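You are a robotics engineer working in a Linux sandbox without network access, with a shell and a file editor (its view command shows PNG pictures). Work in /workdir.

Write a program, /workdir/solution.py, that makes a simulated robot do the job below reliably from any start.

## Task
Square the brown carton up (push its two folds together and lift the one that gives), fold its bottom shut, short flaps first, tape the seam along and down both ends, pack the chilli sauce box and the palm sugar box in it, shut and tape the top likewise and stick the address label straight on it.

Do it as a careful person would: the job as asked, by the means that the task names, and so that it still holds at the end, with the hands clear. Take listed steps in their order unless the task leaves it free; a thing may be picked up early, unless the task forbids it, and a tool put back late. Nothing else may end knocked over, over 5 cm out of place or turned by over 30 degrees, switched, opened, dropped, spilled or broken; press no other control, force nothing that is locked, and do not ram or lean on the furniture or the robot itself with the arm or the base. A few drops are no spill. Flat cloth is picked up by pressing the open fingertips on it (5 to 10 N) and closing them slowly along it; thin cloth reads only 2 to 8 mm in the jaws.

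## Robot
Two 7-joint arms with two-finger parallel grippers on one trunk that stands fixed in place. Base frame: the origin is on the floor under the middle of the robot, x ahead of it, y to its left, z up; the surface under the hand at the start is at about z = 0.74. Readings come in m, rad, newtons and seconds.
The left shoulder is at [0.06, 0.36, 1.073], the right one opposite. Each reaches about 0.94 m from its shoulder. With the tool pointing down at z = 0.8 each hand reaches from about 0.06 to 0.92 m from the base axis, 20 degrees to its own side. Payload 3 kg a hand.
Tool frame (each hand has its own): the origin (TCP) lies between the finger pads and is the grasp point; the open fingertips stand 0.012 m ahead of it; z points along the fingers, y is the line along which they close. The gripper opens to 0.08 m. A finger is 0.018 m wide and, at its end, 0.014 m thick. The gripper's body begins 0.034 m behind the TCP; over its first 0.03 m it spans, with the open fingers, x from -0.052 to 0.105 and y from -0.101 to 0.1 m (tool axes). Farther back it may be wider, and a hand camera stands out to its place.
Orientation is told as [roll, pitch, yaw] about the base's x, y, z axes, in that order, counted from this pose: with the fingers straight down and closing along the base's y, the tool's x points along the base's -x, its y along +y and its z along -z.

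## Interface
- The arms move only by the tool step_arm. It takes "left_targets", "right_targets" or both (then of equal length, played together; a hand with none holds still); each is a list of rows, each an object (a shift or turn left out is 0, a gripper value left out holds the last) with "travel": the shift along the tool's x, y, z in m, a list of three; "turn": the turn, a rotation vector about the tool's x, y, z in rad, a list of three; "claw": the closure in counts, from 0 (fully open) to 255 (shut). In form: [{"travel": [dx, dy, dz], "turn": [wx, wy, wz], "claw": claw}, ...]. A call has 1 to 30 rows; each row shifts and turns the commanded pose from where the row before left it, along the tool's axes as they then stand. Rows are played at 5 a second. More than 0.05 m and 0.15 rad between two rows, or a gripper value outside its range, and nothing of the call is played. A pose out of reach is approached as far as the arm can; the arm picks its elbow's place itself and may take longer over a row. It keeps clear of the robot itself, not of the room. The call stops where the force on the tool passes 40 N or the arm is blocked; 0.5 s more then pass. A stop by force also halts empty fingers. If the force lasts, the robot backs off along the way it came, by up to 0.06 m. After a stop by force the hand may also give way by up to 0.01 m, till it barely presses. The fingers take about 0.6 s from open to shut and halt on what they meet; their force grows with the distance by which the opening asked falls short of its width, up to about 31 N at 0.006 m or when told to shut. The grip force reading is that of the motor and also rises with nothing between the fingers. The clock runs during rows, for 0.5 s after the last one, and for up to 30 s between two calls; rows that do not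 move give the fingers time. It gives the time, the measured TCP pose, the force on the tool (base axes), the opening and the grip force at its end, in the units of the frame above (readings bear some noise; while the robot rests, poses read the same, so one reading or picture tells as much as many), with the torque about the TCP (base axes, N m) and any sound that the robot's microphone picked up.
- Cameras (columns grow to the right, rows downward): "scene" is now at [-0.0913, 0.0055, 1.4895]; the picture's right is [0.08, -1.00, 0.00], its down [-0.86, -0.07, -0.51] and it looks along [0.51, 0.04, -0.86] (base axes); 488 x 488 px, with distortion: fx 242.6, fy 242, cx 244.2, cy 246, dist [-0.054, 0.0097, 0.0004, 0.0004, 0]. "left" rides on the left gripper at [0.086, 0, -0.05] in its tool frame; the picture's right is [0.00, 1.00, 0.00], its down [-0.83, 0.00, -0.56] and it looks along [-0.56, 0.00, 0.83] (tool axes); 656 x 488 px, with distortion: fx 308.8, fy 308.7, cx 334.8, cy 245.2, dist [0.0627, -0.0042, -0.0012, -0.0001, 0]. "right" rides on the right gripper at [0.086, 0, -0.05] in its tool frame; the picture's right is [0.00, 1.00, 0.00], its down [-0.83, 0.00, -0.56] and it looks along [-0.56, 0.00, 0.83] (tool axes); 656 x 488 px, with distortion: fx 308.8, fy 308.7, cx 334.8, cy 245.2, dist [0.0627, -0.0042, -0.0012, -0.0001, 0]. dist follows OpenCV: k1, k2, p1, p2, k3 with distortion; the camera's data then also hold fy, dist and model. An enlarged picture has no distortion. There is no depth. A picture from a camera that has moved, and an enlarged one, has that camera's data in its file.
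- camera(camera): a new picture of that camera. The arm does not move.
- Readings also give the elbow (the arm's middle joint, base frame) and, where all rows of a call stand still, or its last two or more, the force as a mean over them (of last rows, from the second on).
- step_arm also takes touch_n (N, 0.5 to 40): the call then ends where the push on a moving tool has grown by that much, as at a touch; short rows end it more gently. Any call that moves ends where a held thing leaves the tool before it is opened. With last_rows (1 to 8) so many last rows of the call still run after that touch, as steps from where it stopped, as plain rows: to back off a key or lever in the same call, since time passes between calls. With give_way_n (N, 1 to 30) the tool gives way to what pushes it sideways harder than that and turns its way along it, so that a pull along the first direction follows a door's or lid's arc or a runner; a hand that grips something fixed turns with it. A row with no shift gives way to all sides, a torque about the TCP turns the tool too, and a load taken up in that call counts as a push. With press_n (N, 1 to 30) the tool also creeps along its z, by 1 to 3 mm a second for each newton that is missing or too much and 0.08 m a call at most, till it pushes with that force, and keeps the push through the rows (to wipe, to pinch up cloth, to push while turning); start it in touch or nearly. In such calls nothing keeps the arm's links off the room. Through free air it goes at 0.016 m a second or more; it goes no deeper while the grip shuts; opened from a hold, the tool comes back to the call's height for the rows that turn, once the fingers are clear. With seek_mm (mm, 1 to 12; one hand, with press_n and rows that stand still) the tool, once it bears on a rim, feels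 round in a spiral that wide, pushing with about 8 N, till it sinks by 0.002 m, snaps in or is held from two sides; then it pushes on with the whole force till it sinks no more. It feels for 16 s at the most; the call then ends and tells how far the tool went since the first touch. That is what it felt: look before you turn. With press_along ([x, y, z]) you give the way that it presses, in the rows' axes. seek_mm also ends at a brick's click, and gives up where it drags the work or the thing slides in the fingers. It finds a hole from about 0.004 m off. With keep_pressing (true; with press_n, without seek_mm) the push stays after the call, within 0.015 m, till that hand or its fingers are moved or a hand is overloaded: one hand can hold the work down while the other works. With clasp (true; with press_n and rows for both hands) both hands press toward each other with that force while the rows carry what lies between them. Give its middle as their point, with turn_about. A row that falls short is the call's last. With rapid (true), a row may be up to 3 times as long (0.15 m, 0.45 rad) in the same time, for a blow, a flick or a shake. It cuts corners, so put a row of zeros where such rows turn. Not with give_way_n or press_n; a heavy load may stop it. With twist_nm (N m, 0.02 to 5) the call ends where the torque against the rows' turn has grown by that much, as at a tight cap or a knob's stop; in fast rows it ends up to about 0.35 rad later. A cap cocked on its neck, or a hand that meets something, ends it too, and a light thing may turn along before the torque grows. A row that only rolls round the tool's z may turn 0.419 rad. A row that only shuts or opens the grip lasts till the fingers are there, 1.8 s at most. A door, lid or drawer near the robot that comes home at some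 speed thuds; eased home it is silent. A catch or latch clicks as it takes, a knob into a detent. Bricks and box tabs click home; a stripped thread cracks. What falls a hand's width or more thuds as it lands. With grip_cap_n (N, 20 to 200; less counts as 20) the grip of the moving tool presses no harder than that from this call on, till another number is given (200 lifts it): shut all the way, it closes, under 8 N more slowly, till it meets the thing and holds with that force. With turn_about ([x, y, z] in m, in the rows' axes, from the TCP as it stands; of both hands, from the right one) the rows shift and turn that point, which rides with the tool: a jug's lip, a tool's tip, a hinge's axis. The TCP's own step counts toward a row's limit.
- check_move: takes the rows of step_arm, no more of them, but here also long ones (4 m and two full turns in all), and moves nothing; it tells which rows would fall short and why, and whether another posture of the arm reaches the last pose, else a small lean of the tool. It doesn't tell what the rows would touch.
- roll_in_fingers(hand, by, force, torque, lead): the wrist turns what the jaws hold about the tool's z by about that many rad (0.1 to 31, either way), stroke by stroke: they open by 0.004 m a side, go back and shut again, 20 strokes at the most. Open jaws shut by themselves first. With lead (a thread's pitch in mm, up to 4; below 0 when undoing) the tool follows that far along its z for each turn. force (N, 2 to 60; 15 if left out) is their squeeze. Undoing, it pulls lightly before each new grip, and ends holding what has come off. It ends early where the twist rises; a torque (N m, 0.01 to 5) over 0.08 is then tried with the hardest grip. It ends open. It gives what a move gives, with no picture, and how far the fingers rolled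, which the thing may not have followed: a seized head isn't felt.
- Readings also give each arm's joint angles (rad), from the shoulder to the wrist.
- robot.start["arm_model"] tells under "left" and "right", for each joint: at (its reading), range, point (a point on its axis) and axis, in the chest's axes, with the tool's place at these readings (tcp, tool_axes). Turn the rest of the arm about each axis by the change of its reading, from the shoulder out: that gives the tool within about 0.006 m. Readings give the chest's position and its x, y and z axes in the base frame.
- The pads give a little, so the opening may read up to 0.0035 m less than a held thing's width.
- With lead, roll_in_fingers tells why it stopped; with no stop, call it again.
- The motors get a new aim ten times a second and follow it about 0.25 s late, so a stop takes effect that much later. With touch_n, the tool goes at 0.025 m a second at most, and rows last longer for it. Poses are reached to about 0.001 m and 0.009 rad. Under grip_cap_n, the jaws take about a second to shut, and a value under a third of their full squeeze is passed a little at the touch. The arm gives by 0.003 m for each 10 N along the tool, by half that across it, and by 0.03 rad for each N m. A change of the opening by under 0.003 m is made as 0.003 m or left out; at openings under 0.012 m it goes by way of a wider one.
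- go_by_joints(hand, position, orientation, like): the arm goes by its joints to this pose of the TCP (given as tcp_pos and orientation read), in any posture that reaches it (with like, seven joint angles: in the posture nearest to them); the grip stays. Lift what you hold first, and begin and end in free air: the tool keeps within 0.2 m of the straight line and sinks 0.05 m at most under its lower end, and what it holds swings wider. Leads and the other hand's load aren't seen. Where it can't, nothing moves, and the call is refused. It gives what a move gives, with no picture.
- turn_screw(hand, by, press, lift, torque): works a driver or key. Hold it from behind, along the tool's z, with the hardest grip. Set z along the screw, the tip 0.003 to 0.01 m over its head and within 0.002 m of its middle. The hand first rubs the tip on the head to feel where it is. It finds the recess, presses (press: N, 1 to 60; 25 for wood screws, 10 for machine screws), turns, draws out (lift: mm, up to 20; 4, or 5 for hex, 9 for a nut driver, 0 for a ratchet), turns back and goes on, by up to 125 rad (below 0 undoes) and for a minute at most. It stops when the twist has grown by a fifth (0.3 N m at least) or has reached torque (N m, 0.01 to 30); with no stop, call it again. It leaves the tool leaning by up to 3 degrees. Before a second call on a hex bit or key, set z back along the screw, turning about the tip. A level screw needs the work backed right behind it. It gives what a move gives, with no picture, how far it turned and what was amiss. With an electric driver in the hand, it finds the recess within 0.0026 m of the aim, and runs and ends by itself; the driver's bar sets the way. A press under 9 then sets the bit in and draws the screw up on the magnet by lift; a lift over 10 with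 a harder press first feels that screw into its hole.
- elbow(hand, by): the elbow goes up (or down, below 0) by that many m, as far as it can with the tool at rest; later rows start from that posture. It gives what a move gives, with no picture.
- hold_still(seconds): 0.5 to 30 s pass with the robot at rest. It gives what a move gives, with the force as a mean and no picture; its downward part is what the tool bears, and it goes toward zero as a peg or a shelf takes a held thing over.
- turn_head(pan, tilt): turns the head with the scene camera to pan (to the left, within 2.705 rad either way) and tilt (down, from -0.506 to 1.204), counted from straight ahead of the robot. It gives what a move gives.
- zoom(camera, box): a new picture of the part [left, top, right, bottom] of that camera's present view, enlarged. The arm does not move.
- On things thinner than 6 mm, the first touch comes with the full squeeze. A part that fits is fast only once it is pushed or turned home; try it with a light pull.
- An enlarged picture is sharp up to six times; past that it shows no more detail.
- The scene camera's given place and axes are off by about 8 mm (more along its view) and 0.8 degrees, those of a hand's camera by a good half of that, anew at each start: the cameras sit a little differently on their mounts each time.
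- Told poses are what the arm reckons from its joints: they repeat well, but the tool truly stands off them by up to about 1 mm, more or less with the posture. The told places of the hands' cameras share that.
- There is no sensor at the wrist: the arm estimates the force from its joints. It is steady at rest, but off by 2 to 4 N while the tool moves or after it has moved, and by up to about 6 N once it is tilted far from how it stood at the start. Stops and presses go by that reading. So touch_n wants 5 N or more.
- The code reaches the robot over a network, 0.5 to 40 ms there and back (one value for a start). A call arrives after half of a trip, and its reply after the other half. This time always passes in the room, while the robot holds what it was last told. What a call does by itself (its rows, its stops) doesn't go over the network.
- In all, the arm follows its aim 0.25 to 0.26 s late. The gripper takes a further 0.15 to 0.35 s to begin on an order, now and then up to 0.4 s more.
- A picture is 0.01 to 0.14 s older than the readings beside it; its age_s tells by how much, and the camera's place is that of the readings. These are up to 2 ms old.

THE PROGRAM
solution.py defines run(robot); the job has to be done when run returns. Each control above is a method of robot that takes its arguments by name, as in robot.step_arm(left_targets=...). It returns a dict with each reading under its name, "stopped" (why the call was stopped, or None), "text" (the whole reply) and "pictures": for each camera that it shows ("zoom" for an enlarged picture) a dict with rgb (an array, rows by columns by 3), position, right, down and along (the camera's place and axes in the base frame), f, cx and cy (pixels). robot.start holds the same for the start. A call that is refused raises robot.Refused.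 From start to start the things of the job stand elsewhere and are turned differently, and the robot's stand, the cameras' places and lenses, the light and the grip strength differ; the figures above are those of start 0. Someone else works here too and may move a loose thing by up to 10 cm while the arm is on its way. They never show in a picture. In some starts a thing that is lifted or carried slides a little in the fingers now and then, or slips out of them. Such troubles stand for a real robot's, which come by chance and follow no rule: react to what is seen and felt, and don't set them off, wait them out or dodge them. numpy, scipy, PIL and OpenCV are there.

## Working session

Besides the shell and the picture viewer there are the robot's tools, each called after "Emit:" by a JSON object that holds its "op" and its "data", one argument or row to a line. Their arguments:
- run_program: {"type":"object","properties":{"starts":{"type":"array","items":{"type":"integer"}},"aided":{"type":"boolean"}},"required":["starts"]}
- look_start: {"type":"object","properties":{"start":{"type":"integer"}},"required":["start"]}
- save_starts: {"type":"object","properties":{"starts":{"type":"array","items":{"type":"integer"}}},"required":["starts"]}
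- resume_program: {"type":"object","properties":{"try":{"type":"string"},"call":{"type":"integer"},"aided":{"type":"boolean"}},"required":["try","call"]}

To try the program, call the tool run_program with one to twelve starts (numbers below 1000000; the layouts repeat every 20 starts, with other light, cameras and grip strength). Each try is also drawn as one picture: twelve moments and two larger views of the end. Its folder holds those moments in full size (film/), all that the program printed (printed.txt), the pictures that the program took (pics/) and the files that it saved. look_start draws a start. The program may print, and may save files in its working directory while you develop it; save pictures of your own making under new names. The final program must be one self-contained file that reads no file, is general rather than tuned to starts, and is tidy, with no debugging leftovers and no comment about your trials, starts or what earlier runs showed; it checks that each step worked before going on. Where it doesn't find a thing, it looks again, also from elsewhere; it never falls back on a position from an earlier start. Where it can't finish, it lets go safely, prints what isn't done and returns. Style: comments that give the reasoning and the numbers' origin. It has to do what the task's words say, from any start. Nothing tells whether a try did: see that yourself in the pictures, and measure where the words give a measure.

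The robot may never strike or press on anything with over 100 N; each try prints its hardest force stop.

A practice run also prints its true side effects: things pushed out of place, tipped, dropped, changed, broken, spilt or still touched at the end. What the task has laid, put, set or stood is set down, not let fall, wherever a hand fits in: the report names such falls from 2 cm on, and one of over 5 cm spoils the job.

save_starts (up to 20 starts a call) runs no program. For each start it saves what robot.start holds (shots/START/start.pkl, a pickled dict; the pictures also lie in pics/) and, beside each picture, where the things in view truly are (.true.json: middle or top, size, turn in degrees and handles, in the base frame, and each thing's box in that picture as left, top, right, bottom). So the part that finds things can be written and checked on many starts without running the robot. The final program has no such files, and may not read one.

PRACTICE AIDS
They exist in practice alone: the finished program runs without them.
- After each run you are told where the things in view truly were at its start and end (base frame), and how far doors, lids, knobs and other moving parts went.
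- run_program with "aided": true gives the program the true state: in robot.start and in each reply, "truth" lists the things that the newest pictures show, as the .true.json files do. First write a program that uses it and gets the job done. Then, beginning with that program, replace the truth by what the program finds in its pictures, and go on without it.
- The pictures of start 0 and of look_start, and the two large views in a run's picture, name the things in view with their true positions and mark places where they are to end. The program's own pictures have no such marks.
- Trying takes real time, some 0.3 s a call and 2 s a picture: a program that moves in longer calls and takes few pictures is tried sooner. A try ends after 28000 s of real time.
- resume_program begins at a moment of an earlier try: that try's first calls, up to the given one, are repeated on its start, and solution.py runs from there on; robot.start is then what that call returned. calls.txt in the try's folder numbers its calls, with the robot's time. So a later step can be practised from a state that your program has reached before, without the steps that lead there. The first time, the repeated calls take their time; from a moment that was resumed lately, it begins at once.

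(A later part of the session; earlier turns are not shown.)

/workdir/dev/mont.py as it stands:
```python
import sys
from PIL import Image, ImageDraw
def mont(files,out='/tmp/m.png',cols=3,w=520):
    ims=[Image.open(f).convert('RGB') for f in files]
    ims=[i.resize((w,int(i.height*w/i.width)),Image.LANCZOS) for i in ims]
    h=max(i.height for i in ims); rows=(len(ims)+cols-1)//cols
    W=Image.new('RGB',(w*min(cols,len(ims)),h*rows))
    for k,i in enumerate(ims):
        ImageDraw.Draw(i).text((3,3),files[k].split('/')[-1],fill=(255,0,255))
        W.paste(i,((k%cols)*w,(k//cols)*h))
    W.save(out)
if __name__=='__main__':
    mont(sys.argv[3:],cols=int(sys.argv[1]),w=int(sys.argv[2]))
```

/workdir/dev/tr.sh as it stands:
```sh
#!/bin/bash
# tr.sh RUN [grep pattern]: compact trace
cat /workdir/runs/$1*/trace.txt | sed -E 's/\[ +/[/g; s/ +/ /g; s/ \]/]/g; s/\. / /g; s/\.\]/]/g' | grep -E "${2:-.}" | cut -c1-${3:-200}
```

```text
truly, at the start (base frame, m): brown carton middle [0.562, -0.206, 0.742], turned -79.0 degrees; chilli sauce box middle [0.552, 0.007, 0.775], turned 30.0 degrees; brown carton inside top [0.518, -0.215, 0.828], turned -79.0 degrees; palm sugar box middle [0.58, 0.244, 0.765], turned -138.0 degrees; address label middle [0.791, 0.052, 0.815], turned -90.0 degrees; brown carton back bottom flap middle [0.504, -0.391, 0.752], turned to 0.0 degrees (shut 90.0, open 0.0); brown carton front bottom flap middle [0.47, -0.224, 0.742], turned to 0.0 degrees (shut 90.0, open 0.0); brown carton left bottom flap middle [0.467, -0.189, 0.749], turned to 0.0 degrees (shut 90.0, open 0.0); brown carton back wall middle [0.596, -0.372, 0.752], turned to 178.0 degrees (shut 90.0, open 0.0); brown carton left wall middle [0.555, -0.171, 0.749], turned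 to 2.0 degrees (shut 90.0, open 0.0); brown carton back top flap middle [0.688, -0.354, 0.752], turned to 0.0 degrees (shut 90.0, open 0.0); brown carton front top flap middle [0.654, -0.187, 0.742], turned to 0.0 degrees (shut 90.0, open 0.0); brown carton left top flap middle [0.643, -0.154, 0.749], turned to 0.0 degrees (shut 90.0, open 0.0); label feeder middle [0.817, 0.052, 0.777], turned -90.0 degrees
truly, at the end (base frame, m): brown carton middle [0.637, -0.128, 0.792], turned -78.0 degrees; address label middle [0.597, -0.145, 0.845], turned -167.0 degrees; red tape gun middle [0.639, -0.574, 0.769], turned 12.0 degrees; brown carton right top flap middle [0.568, -0.226, 0.839], turned to 89.7 degrees (shut 90.0, open 0.0); brown carton right wall middle [0.578, -0.268, 0.792], turned to 88.2 degrees (shut 90.0, open 0.0)
truly, parts that move: brown carton back bottom flap turns from 90 (shut) to 0 (open) degrees: 0 at the start, -87.6 to 90.3 on the way, 90 at the end; brown carton front bottom flap turns from 90 (shut) to 0 (open) degrees: 0 at the start, -1.9 to 90.2 on the way, 90 at the end; brown carton left bottom flap turns from 90 (shut) to 0 (open) degrees: 0 at the start, 0 to 90 on the way, 89.7 at the end; brown carton back wall turns from 90 (shut) to 0 (open) degrees: 178 at the start, 45 to 178 on the way, 91.8 at the end; brown carton left wall turns from 90 (shut) to 0 (open) degrees: 2 at the start, 2 to 135 on the way, 88.2 at the end; brown carton back top flap turns from 90 (shut) to 0 (open) degrees: 0 at the start, -90 to 90 on the way, 89.3 at the end; brown carton front top flap turns from 90 (shut) to 0 (open) degrees: 0 at the start, -88.9 to 90 on the way, 89.7 at the end; brown carton left top flap turns from 90 (shut) to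 0 (open) degrees: 0 at the start, 0 to 90.4 on the way, 89.7 at the end
SPY 191 strip put_gun:1146 stopped in row 11 (right hand): the held thing left the tool; the commanded pose is now the measured one []
SPY 472 strip put_gun:1146 stopped in row 15 (right hand): the held thing left the tool; the commanded pose is now the measured one []
label slant 0.11975362538156276
done t=1019 calls 570 real 1868

start 516: the program ran to its end; ended at 912 s after 545 calls; force stops 1, the hardest at 40 N; side effects: none; picture: runs/104_start516/film.png
truly, at the start (base frame, m): brown carton middle [0.508, -0.203, 0.742], turned -76.0 degrees; chilli sauce box middle [0.466, 0.046, 0.775], turned 4.0 degrees; brown carton inside top [0.465, -0.213, 0.828], turned -76.0 degrees; palm sugar box middle [0.532, 0.141, 0.765], turned -6.0 degrees; address label middle [0.684, 0.076, 0.815], turned -123.0 degrees; label feeder middle [0.706, 0.062, 0.777], turned -123.0 degrees; brown carton back top flap middle [0.639, -0.346, 0.752], turned to 0.0 degrees (shut 90.0, open 0.0); brown carton back wall middle [0.548, -0.368, 0.752], turned to 178.0 degrees (shut 90.0, open 0.0); brown carton back bottom flap middle [0.457, -0.39, 0.752], turned to 0.0 degrees (shut 90.0, open 0.0); brown carton front top flap middle [0.6, -0.181, 0.742], turned to 0.0 degrees (shut 90.0, open 0.0); brown carton left top flap middle [0.588, -0.148, 0.749], turned to 0.0 degrees (shut 90.0, open 0.0); brown carton left wall middle [0.5, -0.169, 0.749], turned to 2.0 degrees (shut 90.0, open 0.0); brown carton front bottom flap middle [0.417, -0.225, 0.742], turned to 0.0 degrees (shut 90.0, open 0.0); brown carton left bottom flap middle [0.413, -0.19, 0.749], turned to 0.0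 degrees (shut 90.0, open 0.0); red tape gun middle [0.653, -0.632, 0.769], turned 28.0 degrees; leaflet middle [0.935, -0.237, 0.873], turned -97.0 degrees
truly, at the end (base frame, m): brown carton middle [0.587, -0.081, 0.792], turned -70.0 degrees; address label middle [0.549, -0.097, 0.846], turned -160.0 degrees; jar lid middle [0.615, 0.52, 0.755], turned -90.0 degrees; brown carton left wall middle [0.462, 0.005, 0.792], turned to 91.6 degrees (shut 90.0, open 0.0); brown carton left top flap middle [0.476, -0.036, 0.839], turned to 89.7 degrees (shut 90.0, open 0.0); red tape gun middle [0.655, -0.634, 0.769], turned 27.0 degrees
truly, parts that move: brown carton back top flap turns from 90 (shut) to 0 (open) degrees: 0 at the start, -89.4 to 90 on the way, 89.9 at the end; brown carton back wall turns from 90 (shut) to 0 (open) degrees: 178 at the start, 45 to 178 on the way, 88.4 at the end; brown carton back bottom flap turns from 90 (shut) to 0 (open) degrees: 0 at the start, -87.1 to 90 on the way, 90 at the end; brown carton front top flap turns from 90 (shut) to 0 (open) degrees: 0 at the start, -90.1 to 89.9 on the way, 89.9 at the end; brown carton left top flap turns from 90 (shut) to 0 (open) degrees: 0 at the start, 0 to 89.7 on the way, 89.7 at the end; brown carton left wall turns from 90 (shut) to 0 (open) degrees: 2 at the start, 2 to 135 on the way, 91.6 at the end; brown carton front bottom flap turns from 90 (shut) to 0 (open) degrees: 0 at the start, -2.1 to 90 on the way, 90 at the end; brown carton left bottom flap turns from 90 (shut) to 0 (open) degrees: 0 at the start, 0 to 90.1 on the way, 89.7 at the end
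SPY 522  take_label:1387 stopped in row 1 (left hand): the force on the tool passed its limit at 40 N (the readings are from after the stop); the commanded pose is now the measured one ['stops so far: 1, the hardest at 40 N']
label slant 0.6250371030421888
done t=912 calls 545 real 1641
```

```bash
cd /workdir/dev; ./tr.sh 104_start509 | tail -52 | head -46 | cut -c1-215; echo; ./tr.sh 104_start512 | tail -36 | head -31 | cut -c1-225
```

```text
117 159 go_b see_carton withdraw:241 r[0.449 -0.52 1.141] F[1 -2 -1] w0.0448 q[-0.4 -0.4 0 2.3 0 1.2 -0.4] 
118 zoom loc locate:740 scene
# locate standing on its flaps carton (0.5045, -0.0896, 15.0 deg) err 2.5 -0.3 0.0 skew -0.1 0.98
119 164 step spread:1008 l[0.401 -0.03 1.002] F[-0 0 -1] w0.0398 q[0.9 -0.1 0 2.5 0.8 0.3 -1.1] r[0.557 -0.078 1.002] F[1 0 2] w0.0000 q[0.3 0.3 0.2 1.9 0.3 1.2 -2.3] 
120 165 step spread:1010 l[0.4 -0.03 1.002] F[-1 1 -0] w0.0031 q[0.9 -0.1 0 2.5 0.8 0.3 -1.1] 
121 169 step spread:1011 l[0.401 -0.03 1.003] F[3 2 1] w0.0031 q[0.9 -0.1 0 2.5 0.7 0.3 -1.1] r[0.651 -0.052 0.945] F[-2 2 7] w0.0000 q[0.3 0.6 0.2 1.5 0.2 1.3 -2.3] 
122 170 step spread:1012 l[0.4 -0.03 1.002] F[0 1 -0] w0.0031 q[0.9 -0.1 0 2.5 0.8 0.3 -1.1] r[0.621 -0.061 0.999] F[1 -0 0] w0.0000 q[0.3 0.5 0.2 1.6 0.2 1.3 -2.3] 
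123 172 step spread:1014 l[0.4 -0.03 1.002] F[-0 1 -0] w0.0401 q[0.9 -0.1 0 2.5 0.8 0.3 -1.1] 
124 173 step spread:1015 l[0.4 -0.03 1.082] F[-1 -1 -1] w0.0401 q[0.8 -0.3 0.1 2.5 0.5 0.5 -0.9] r[0.621 -0.062 1.078] F[2 -1 -0] w0.0000 q[0.2 0.4 0.2 1.5 0.2 1.5 -2.2] 
125 175 go_b see_carton withdraw:241 l[0.42 0.331 1.08] F[-1 1 -1] w0.0401 q[0 -0.6 0 2.6 0 1.1 0.1] 
126 178 go_b see_carton withdraw:241 r[0.45 -0.52 1.14] F[1 0 2] w0.0000 q[-0.4 -0.4 -0 2.3 -0 1.2 -0.4] 
127 zoom loc locate:740 scene
# locate standing with its far flap spread carton (0.5099, -0.0901, 15.8 deg) err 2.9 -0.4 -0.2 skew 2.1 0.98
# STEP 2 fold its bottom shut call 127
128 182 go_b shut_flaps:1028 l[0.439 0.16 1.1] F[-1 1 -1] w0.0401 q[-0.5 -0.7 0.6 2.7 1.6 1.3 -2] 
129 186 go_b shut_flaps:1028 r[0.586 -0.36 1.1] F[0 1 0] w0.0000 q[-1.5 0.8 1.8 2 -0.8 1.4 -2.8] 
130 188 step shut_flaps:1029 l[0.478 0.062 0.988] F[-1 -1 0] w0.0000 q[-0.5 -0.1 1 2.6 1.8 0.8 -2.3] r[0.571 -0.178 1.005] F[0 -2 2] w0.0798 q[-1.1 0.7 1.6 2.1 -0.8 1.2 -2.5] 
131 189 step shut_flaps:1030 l[0.483 0.046 0.984] F[-1 0 -1] w0.0000 q[-0.5 -0.1 1 2.5 1.9 0.7 -2.3] r[0.567 -0.161 1.007] F[2 -1 0] w0.0798 q[-1 0.7 1.6 2.1 -0.8 1.2 -2.5] 
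132 190 step shut_flaps:1030 l[0.487 0.034 0.977] F[-2 4 4] w0.0000 q[-0.5 0 1.1 2.5 1.9 0.7 -2.4] r[0.561 -0.14 1.005] F[2 -5 1] w0.0800 q[-1 0.7 1.5 2.1 -0.8 1.2 -2.5] 
133 192 step shut_flaps:1030 l[0.49 0.022 0.967] F[-3 3 10] w0.0000 q[-0.5 0.1 1.1 2.4 1.9 0.6 -2.5] r[0.556 -0.124 0.998] F[2 -5 1] w0.0800 q[-0.9 0.7 1.5 2.1 -0.8 1.1 -2.4] 
134 193 step shut_flaps:1030 l[0.491 0.018 0.956] F[-2 0 12] w0.0000 q[-0.5 0.2 1.1 2.4 1.9 0.5 -2.5] r[0.552 -0.112 0.99] F[1 -5 2] w0.0800 q[-0.9 0.7 1.5 2.1 -0.8 1.1 -2.4] 
135 194 step shut_flaps:1030 l[0.492 0.015 0.948] F[-3 -3 9] w0.0000 q[-0.5 0.2 1.1 2.4 1.9 0.5 -2.6] r[0.55 -0.103 0.984] F[2 -2 4] w0.0800 q[-0.8 0.7 1.5 2.1 -0.8 1.1 -2.4] 
136 195 step shut_flaps:1030 l[0.492 0.013 0.942] F[-1 -2 7] w0.0000 q[-0.5 0.3 1.1 2.4 1.9 0.5 -2.6] r[0.549 -0.097 0.976] F[1 -4 3] w0.0800 q[-0.8 0.7 1.4 2.1 -0.8 1.1 -2.4] 
137 197 step shut_flaps:1030 l[0.492 0.012 0.941] F[-2 -2 6] w0.0000 q[-0.4 0.3 1.1 2.4 1.9 0.5 -2.6] r[0.546 -0.087 0.958] F[1 -3 3] w0.0800 q[-0.8 0.7 1.4 2.1 -0.8 1.1 -2.4] 
138 198 step shut_flaps:1030 l[0.492 0.013 0.939] F[-1 -0 -0] w0.0000 q[-0.4 0.3 1.1 2.4 1.9 0.5 -2.6] r[0.544 -0.08 0.938] F[0 -3 5] w0.0799 q[-0.7 0.7 1.3 2.1 -0.9 1 -2.3] 
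139 199 step shut_flaps:1039 l[0.476 0.071 0.979] F[-2 -0 -2] w0.0000 q[-0.6 -0.1 1.1 2.6 1.9 0.8 -2.4] 
140 200 step shut_flaps withdraw:240 l[0.476 0.072 1.051] F[-0 0 -0] w0.0000 q[-0.5 -0.4 0.9 2.6 1.8 1 -2.1] 
141 204 go_b shut_flaps withdraw:241 l[0.42 0.33 1.08] F[-1 0 -1] w0.0000 q[0 -0.6 0 2.6 0 1.1 0.1] 
142 208 go_b shut_flaps:1041 l[0.318 -0.048 1.088] F[-2 2 -1] w0.0000 q[-1.2 0.7 2.2 2.6 -1.5 0.6 1.3] 
143 210 step shut_flaps:1042 l[0.318 -0.048 0.984] F[-1 -0 -1] w0.0000 q[-0.9 0.5 1.8 2.6 -2 0.4 1.7] 
144 212 step shut_flaps:1043 l[0.359 -0.052 0.995] F[-1 0 0] w0.0000 q[-0.9 0.5 1.7 2.5 -2 0.4 1.6] 
145 213 step shut_flaps:1043 l[0.384 -0.045 1.004] F[-3 0 -3] w0.0000 q[-0.9 0.5 1.7 2.5 -1.9 0.3 1.5] 
146 214 step shut_flaps:1043 l[0.408 -0.037 0.999] F[-6 2 2] w0.0000 q[-0.9 0.5 1.6 2.5 -2 0.3 1.5] 
147 216 step shut_flaps:1043 l[0.427 -0.033 0.989] F[-5 0 9] w0.0000 q[-0.8 0.5 1.5 2.4 -2 0.3 1.5] 
148 219 step shut_flaps:1045 r[0.628 -0.139 1.047] F[0 -1 -1] w0.0598 q[-0.8 0.5 1.3 1.9 -0.3 1.1 -1.3] 
149 220 step shut_flaps:1046 l[0.442 -0.029 0.966] F[-1 1 -1] w0.0000 q[-0.8 0.6 1.5 2.4 -2.1 0.4 1.7] 
150 221 step shut_flaps:1046 l[0.448 -0.029 0.943] F[0 1 0] w0.0000 q[-0.7 0.6 1.4 2.4 -2.1 0.6 1.8] 
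151 222 step shut_flaps:1053 r[0.674 -0.124 0.979] F[2 -0 2] w0.0598 q[-0.6 0.7 1.1 1.7 -0.5 1 -1.2] 
152 225 step shut_flaps:1054 r[0.624 -0.139 1] F[2 -1 1] w0.0598 q[-0.8 0.6 1.2 1.9 -0.4 1 -1.3] 
153 226 step shut_flaps:1054 r[0.607 -0.143 1.009] F[2 1 0] w0.0598 q[-0.8 0.5 1.3 2 -0.3 1 -1.3] 
154 227 step shut_flaps:1054 r[0.588 -0.149 1.014] F[2 -1 0] w0.0598 q[-0.9 0.5 1.4 2.1 -0.3 1 -1.3] 
155 228 step shut_flaps:1054 r[0.565 -0.155 1.007] F[1 0 0] w0.0598 q[-1.1 0.4 1.5 2.2 -0.3 0.9 -1.3] 
156 229 step shut_flaps:1054 r[0.545 -0.161 0.987] F[-0 -0 2] w0.0598 q[-1.1 0.4 1.5 2.3 -0.3 0.8 -1.3] 
157 231 step shut_flaps:1054 r[0.536 -0.164 0.978] F[1 -1 2] w0.0598 q[-1.1 0.4 1.5 2.3 -0.3 0.9 -1.3] stopped in row 4 (right hand): the force on the tool passed its limit at 40 N (the readings are f
158 232 step shut_flaps:1054 r[0.534 -0.166 0.978] F[1 0 2] w0.0598 q[-1.1 0.4 1.5 2.3 -0.3 0.9 -1.3] stopped in row 4 (right hand): the force on the tool passed its limit at 40 N (the readings are fr
159 zoom :0 scene

88 112 step open_sleeve:877 l[0.42 -0.002 0.873] F[-5 13 5] w0.0605 q[0.4 0.2 0.4 2.4 -0.1 0.5 -0.4] r[0.546 -0.361 0.824] F[3 -11 -0] w0.0595 q[-0.1 0.3 0.1 2.4 0 0.4 -2] 
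89 113 step open_sleeve:877 l[0.42 -0.002 0.872] F[-5 13 7] w0.0605 q[0.4 0.2 0.4 2.4 -0.1 0.4 -0.4] r[0.541 -0.349 0.846] F[1 -16 5] w0.0595 q[-0.1 0.2 0.2 2.4 0.1 0.5 -2] 
90 115 step open_sleeve:877 l[0.421 -0.004 0.876] F[-6 12 6] w0.0605 q[0.3 0.2 0.4 2.4 -0 0.4 -0.5] r[0.537 -0.334 0.865] F[2 -14 7] w0.0595 q[-0.1 0.2 0.2 2.5 0.1 0.5 -2] 
91 116 step open_sleeve:877 l[0.424 -0.013 0.885] F[-2 4 0] w0.0602 q[0.3 0.2 0.5 2.5 0 0.3 -0.5] r[0.527 -0.31 0.881] F[0 -4 2] w0.0595 q[-0.1 0.1 0.2 2.5 0.1 0.6 -1.9] 
92 118 step open_sleeve:877 l[0.427 -0.022 0.893] F[2 1 -2] w0.0602 q[0.2 0.2 0.6 2.5 0.2 0.2 -0.6] r[0.518 -0.285 0.895] F[-1 -2 -1] w0.0595 q[-0.1 0.1 0.2 2.5 0.1 0.6 -1.9] 
93 120 step open_sleeve:877 l[0.43 -0.03 0.901] F[-1 1 -1] w0.0602 q[-0 0.3 0.9 2.5 0.4 0 -0.9] r[0.508 -0.256 0.907] F[1 -4 -1] w0.0595 q[-0 0 0.2 2.5 0.1 0.6 -1.8] 
94 121 step open_sleeve:877 l[0.433 -0.038 0.909] F[-2 3 -1] w0.0602 q[-0.3 0.5 1.2 2.6 0.4 -0.2 -1] r[0.498 -0.228 0.913] F[2 -5 -1] w0.0595 q[-0 0 0.3 2.5 0.1 0.6 -1.7] 
95 125 step open_sleeve:877 l[0.418 0.005 0.851] F[-1 1 -2] w0.0602 q[-0.4 0.7 1.1 2.6 0.3 -0.4 -1.1] r[0.498 -0.227 0.915] F[0 -2 -1] w0.0595 q[-0 0 0.3 2.5 0.1 0.6 -1.7] 
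96 128 step open_sleeve:877 l[0.409 0.028 0.803] F[-0 1 -2] w0.0602 q[-0.3 0.7 0.9 2.6 0.3 -0.5 -1.2] r[0.497 -0.225 0.917] F[-0 -2 -0] w0.0595 q[0 -0 0.3 2.5 0.1 0.6 -1.7] 
97 130 step open_sleeve:877 l[0.406 0.035 0.768] F[1 0 -2] w0.0602 q[-0.2 0.8 0.9 2.6 0.4 -0.5 -1.2] r[0.496 -0.223 0.92] F[-1 -1 -0] w0.0595 q[0 -0 0.3 2.5 0.1 0.6 -1.7] 
98 132 step open_sleeve:879 l[0.396 0.063 0.848] F[-2 -2 -3] w0.0602 q[-0.5 0.5 1.2 2.8 0.4 -0.3 -1.1] r[0.523 -0.299 0.92] F[-2 2 1] w0.0595 q[-0.1 0 0.2 2.5 0.1 0.7 -1.9] 
99 133 step see_carton withdraw:240 l[0.397 0.064 1.052] F[2 -1 -4] w0.0602 q[-1.9 0.5 2.5 2.7 -0 0.4 -0.6] 
100 138 go_b see_carton withdraw:241 l[0.42 0.33 1.08] F[-0 -1 -2] w0.0602 q[0 -0.6 0 2.6 0 1.1 0.1] 
101 140 step see_carton withdraw:240 r[0.522 -0.298 1.051] F[-1 -1 -1] w0.0595 q[-0.1 -0.2 0.2 2.4 0.1 1 -1.9] 
102 142 go_b see_carton withdraw:241 r[0.45 -0.52 1.14] F[-0 1 -0] w0.0595 q[-0.3 -0.4 -0.1 2.3 -0 1.2 -0.4] 
103 zoom loc locate:740 scene
# locate opened carton (0.4603, -0.1133, 19.8 deg) err -0.1 1.8 0.8 skew 16.1 0.90
104 147 go_b stand_bottom_up level_hands:900 l[0.397 0.064 1.05] F[5 -4 -2] w0.0602 q[-1.5 0.8 1.9 2.8 2.2 0.6 -1.6] 
105 149 go_b stand_bottom_up level_hands:900 r[0.544 -0.343 1.05] F[-7 1 2] w0.0595 q[-0.7 0.5 0.4 1.9 0.9 1.9 -0.8] 
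106 150 step stand_bottom_up tip_over:912 l[0.407 0.035 0.926] F[3 -4 -3] w0.0451 q[-0.9 0.7 1.2 2.7 2.2 0.9 -1.8] r[0.532 -0.315 0.925] F[-7 2 1] w0.0444 q[-0.7 0.7 0.4 2 0.9 1.7 -1] 
107 152 step stand_bottom_up tip_over:912 l[0.414 0.016 0.875] F[3 -1 -3] w0.0451 q[-0.7 0.9 1 2.6 2.1 0.9 -1.9] r[0.526 -0.296 0.875] F[-6 1 2] w0.0444 q[-0.6 0.8 0.4 2 0.8 1.7 -1.1] 
108 153 step stand_bottom_up tip_over:912 l[0.422 -0.006 0.875] F[3 -1 -1] w0.0451 q[-0.6 0.9 1 2.5 2.2 0.9 -1.9] r[0.518 -0.274 0.876] F[-5 -2 3] w0.0448 q[-0.6 0.7 0.4 2 0.9 1.6 -1.1] 
109 154 step stand_bottom_up tip_over:912 l[0.422 -0.008 0.875] F[-3 13 4] w0.0444 q[-0.6 0.9 1 2.5 2.2 0.9 -1.9] r[0.517 -0.272 0.876] F[-2 -10 6] w0.0451 q[-0.6 0.7 0.4 2 0.9 1.6 -1.1] 
110 157 step stand_bottom_up tip_over:912 l[0.424 -0.013 0.886] F[-1 7 -4] w0.0455 q[-0.6 0.9 1.1 2.5 2.2 0.9 -1.9] r[0.516 -0.268 0.886] F[-3 -9 -1] w0.0444 q[-0.6 0.7 0.4 2 0.9 1.6 -1.1] 
111 161 step stand_bottom_up tip_over:921 l[0.448 0.052 0.89] F[-3 7 -4] w0.0451 q[-1.1 1.3 1.2 2.5 1.9 0.5 -0.4] r[0.541 -0.203 0.89] F[-3 -9 3] w0.0444 q[-0.4 0.7 0.3 2 1 1.6 0.5] 
112 162 step stand_bottom_up tip_over:922 l[0.449 0.052 0.877] F[-0 8 4] w0.0451 q[-1 1.3 1.2 2.5 1.9 0.5 -0.4] r[0.541 -0.204 0.876] F[-3 -8 10] w0.0444 q[-0.4 0.7 0.3 2 1 1.6 0.5] 
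113 164 step stand_bottom_up tip_over:925 l[0.438 0.081 0.876] F[3 -4 -2] w0.0451 q[-1.1 1.3 1.2 2.6 1.8 0.5 -0.4] r[0.552 -0.231 0.876] F[-8 2 2] w0.0444 q[-0.4 0.8 0.3 1.9 1 1.7 0.5] 
114 166 step see_carton withdraw:240 l[0.438 0.081 1.05] F[3 -3 -0] w0.0451 q[-1.4 1.2 1.8 2.6 2.1 0.3 -0.2] 
115 168 go_b see_carton withdraw:241 l[0.493 0.02 1.015] F[0 -1 -2] w0.0392 q[-0.4 0.1 0.9 2.3 1.2 0.9 0.1] stopped (left hand): the force on the tool passed its limit at 50 N (the readings are from a
116 zoom :0 scene
117 170 step :0 l[0.496 0.019 1.018] F[2 -4 9] w0.0788 q[-0.4 0.1 0.9 2.3 1.2 0.9 0.1] 
```

```bash
cd /workdir; rm -f /tmp/m.png; python3 dev/mont.py 2 600 $(ls runs/104_start509/pics/*zoom.png | tail -2) $(ls runs/104_start512/pics/*zoom.png | tail -2)
```

```text
(no output)
```

View /tmp/m.png

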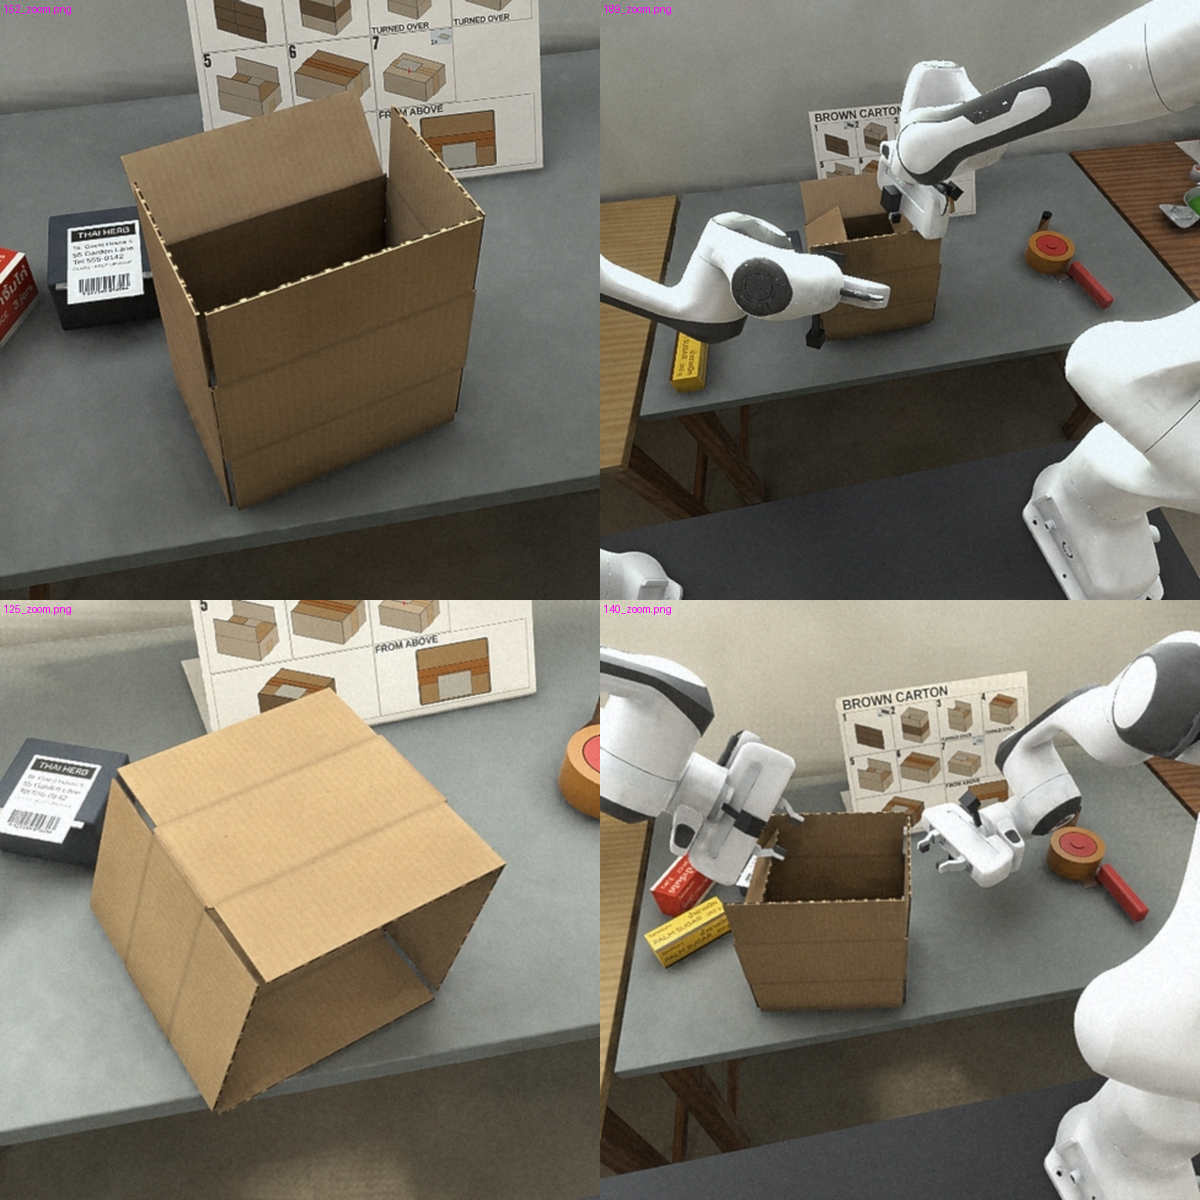

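```bash
cd /workdir/dev && for s in 400 410 411 418 419 414 505 508 509 515 516; do echo -n "$s: "; ./tr.sh 104_start$s 'shut_flaps:(1030|1043|1046)' | awk '/1030/{last=$0} /1043|1046/{ if(last){print last; last=""}; print}' | sed -E 's/.*1030 l.* r\[[^]]*\] (F\[[^]]*\]).*/| R\1/; s/.*:104[36] l\[[^]]*\] F(\[[^]]*\]).*/\1/' | tr '\n' ' '; echo; done; for s in 400 410 411 418 419 414 505 508 509 515 516; do ./tr.sh 104_start$s 'locate (standing with|shut|upright with)' | head -4 | sed -E 's/# locate (.{5}).*carton/\1/' | tr '\n' ' '; echo; done
```

```text
400: | RF[3 -4 5] [0 -1 -2] [-1 -0 -2] [-5 -1 4] [-1 -2 7] [0 -3 5] [2 -3 6] | RF[2 -4 4] [-4 0 3] [-2 -1 -1] [-3 0 -3] [-3 -0 1] [-3 -2 3] [1 -3 6] [3 -2 7] 
410: | RF[1 -2 3] [1 -1 -0] [-3 0 0] [-6 3 4] [-3 3 8] [0 -1 8] [-0 1 5] | RF[0 -2 2] [-7 4 5] [0 0 0] [-1 1 -2] [-2 -1 1] [-1 0 3] [1 -3 6] [2 -2 5] 
411: | RF[-0 -2 6] [-2 3 2] [-3 2 1] [-7 0 7] [-4 -1 12] [0 -0 10] [-2 -0 8] | RF[0 -3 6] [-5 3 3] [-3 1 0] [-3 1 -2] [-3 1 4] [-3 0 8] [-1 -1 9] [2 -1 8] 
418: | RF[0 -3 5] [-1 -1 4] [-2 0 4] [-5 -2 8] [-1 -3 13] [-1 -2 12] [0 -2 11] | RF[1 -5 6] [-4 -2 8] [-3 -0 4] [-2 -2 3] [-2 -1 6] [-2 -2 9] [-1 -4 11] [2 -3 10] 
419: | RF[-0 -2 5] [-1 2 -2] [-0 2 -2] [-4 1 4] [1 -1 9] [2 0 9] [1 -2 7] | RF[1 -5 4] [-1 2 1] [0 2 -0] [-2 2 -3] [-1 2 2] [-2 1 4] [1 0 6] [3 -2 7] 
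414: | RF[1 -4 6] [0 1 -3] [-2 0 -3] [-5 1 3] [-3 -1 5] [-0 -2 5] [-1 -1 3] | RF[3 -4 5] [-3 1 -2] [-0 1 -3] [-2 1 -4] [-2 -1 -2] [-2 -2 3] [0 -3 3] [2 0 2] 
505: | RF[1 -1 5] [2 3 -0] [1 2 -1] [-3 3 6] [-0 -2 12] [0 0 8] [1 2 7] | RF[-0 -2 5] [-3 3 4] [-0 0 -1] [-0 1 -1] [-1 1 1] [2 -1 8] [3 1 8] [6 2 7] 
508: | RF[3 -2 5] [2 -1 -1] [-0 0 -3] [-3 -1 2] [1 -0 8] [2 -3 8] [2 -0 5] | RF[4 -4 5] [-1 0 1] [1 -1 -1] [1 -2 -1] [-0 -0 2] [-1 -1 1] [2 -3 6] [3 -3 6] 
509: | RF[0 -3 5] [-1 0 0] [-3 0 -3] [-6 2 2] [-5 0 9] [-1 1 -1] [0 1 0] 
515: | RF[-1 -4 3] [-1 2 -0] [0 -1 -0] [-5 -0 6] [-3 0 9] [1 -1 8] [-0 -2 7] | RF[-0 -6 5] [-4 1 3] [-1 1 -0] [-3 -0 -1] [-2 -1 1] [-2 -2 5] [1 -3 8] [2 -1 8] 
516: | RF[1 -0 5] [2 1 -1] [0 1 -2] [-4 2 2] [0 -0 8] [-1 -1 16] [0 -2 10] | RF[1 -2 2] [-6 5 5] [1 0 1] [1 0 -2] [1 -3 0] [1 -1 5] [3 -2 6] [1 -3 6] 
stand (0.4672, -0.0823, 15.0 deg) err 1.9 -1.3 0.0 skew 1.4 0.98 shut  (0.4623, -0.0826, 12.8 deg) err 0.1 -1.1 0.8 skew 2.1 0.72 shut  (0.4626, -0.0830, 12.7 deg) err 0.5 -0.7 0.7 skew 2.0 0.71 shut  (0.4630, -0.0832, 12.3 deg) err 0.8 -0.9 0.3 skew 1.6 0.71 
stand (0.5580, -0.1731, 14.3 deg) err 2.2 -1.7 -0.7 skew 2.7 0.98 shut  (0.5567, -0.1905, 11.0 deg) err 2.0 -1.4 0.0 skew -1.5 0.87 shut  (0.5566, -0.1908, 10.2 deg) err 3.3 -1.9 -0.8 skew -2.1 0.95 shut  (0.5662, -0.1712, 12.4 deg) err 2.9 -1.9 -0.6 skew -1.7 0.83 
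stand (0.5600, -0.0809, 16.2 deg) err 2.1 -0.0 0.2 skew 2.6 0.99 shut  (0.5551, -0.0770, 14.3 deg) err -0.9 0.2 0.3 skew 3.0 0.83 shut  (0.5552, -0.0770, 14.2 deg) err -0.1 0.6 0.2 skew 2.7 0.90 shut  (0.5595, -0.0793, 17.6 deg) err 0.5 0.0 0.6 skew 2.7 0.81 
stand (0.4507, -0.1014, 15.5 deg) err 1.2 -0.3 0.5 skew 2.1 0.99 shut  (0.4474, -0.0988, 13.9 deg) err -0.6 0.4 0.9 skew 1.9 0.84 shut  (0.4481, -0.0990, 13.6 deg) err 1.0 -0.2 0.6 skew 1.5 0.95 shut  (0.4557, -0.1002, 16.7 deg) err 1.7 -0.2 0.7 skew 1.5 0.81 
stand (0.4485, -0.2439, 21.9 deg) err -0.5 -1.3 0.9 skew 3.5 0.99 shut  (0.4427, -0.2409, 20.0 deg) err -2.9 -1.6 1.0 skew 2.1 0.71 shut  (0.4434, -0.2409, 19.7 deg) err -1.7 -1.4 0.7 skew 1.7 0.93 shut  (0.4525, -0.2414, 22.2 deg) err -1.4 -0.9 1.2 skew 1.6 0.68 
stand (0.5075, -0.0821, 15.9 deg) err 1.3 -1.0 -0.1 skew 2.5 0.96 shut  (0.5043, -0.0790, 14.6 deg) err 0.5 -1.2 0.6 skew 3.2 0.83 shut  (0.5050, -0.0789, 14.4 deg) err 1.7 -1.3 0.4 skew 2.8 0.93 shut  (0.5078, -0.0803, 17.5 deg) err 1.5 -1.3 0.5 skew 2.7 0.82 
stand (0.5519, -0.0838, 14.8 deg) err 1.6 -1.2 -0.2 skew 1.2 0.98 shut  (0.5490, -0.0823, 12.9 deg) err -0.8 -1.2 0.9 skew 2.5 0.83 shut  (0.5491, -0.0826, 12.3 deg) err 0.4 -1.2 0.3 skew 1.9 0.94 shut  (0.5565, -0.0802, 17.0 deg) err 0.1 -1.3 -0.0 skew 2.0 0.85 
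stand (0.5043, -0.0416, 16.3 deg) err 1.5 -1.1 0.3 skew 3.0 0.96 shut  (0.5008, -0.0386, 14.2 deg) err -0.9 -0.9 0.2 skew 2.4 0.82 shut  (0.5009, -0.0381, 13.6 deg) skew 1.7 0.94 shut  (0.5043, -0.0407, 16.4 deg) err 0.4 -1.4 0.4 skew 1.7 0.80 
stand (0.5099, -0.0901, 15.8 deg) err 2.9 -0.4 -0.2 skew 2.1 0.98 
stand (0.5547, -0.0865, 15.7 deg) err 0.9 -1.3 0.7 skew 3.9 0.98 shut  (0.5500, -0.0813, 14.1 deg) err -1.8 -1.0 1.1 skew 3.0 0.87 shut  (0.5501, -0.0810, 13.4 deg) err -0.2 -1.0 0.4 skew 2.3 0.94 shut  (0.5596, -0.0801, 17.9 deg) err -0.2 -1.1 0.9 skew 2.3 0.84 
stand (0.5058, -0.1147, 19.2 deg) err 2.2 -3.6 0.2 skew 1.8 0.98 shut  (0.5180, -0.1180, 17.9 deg) err -0.5 -3.5 0.9 skew -0.8 0.67 shut  (0.5184, -0.1179, 17.0 deg) err 1.1 -2.8 0.0 skew -1.5 0.94 shut  (0.5071, -0.1119, 18.2 deg) err 0.9 -3.9 0.2 skew -1.2 0.82 
```

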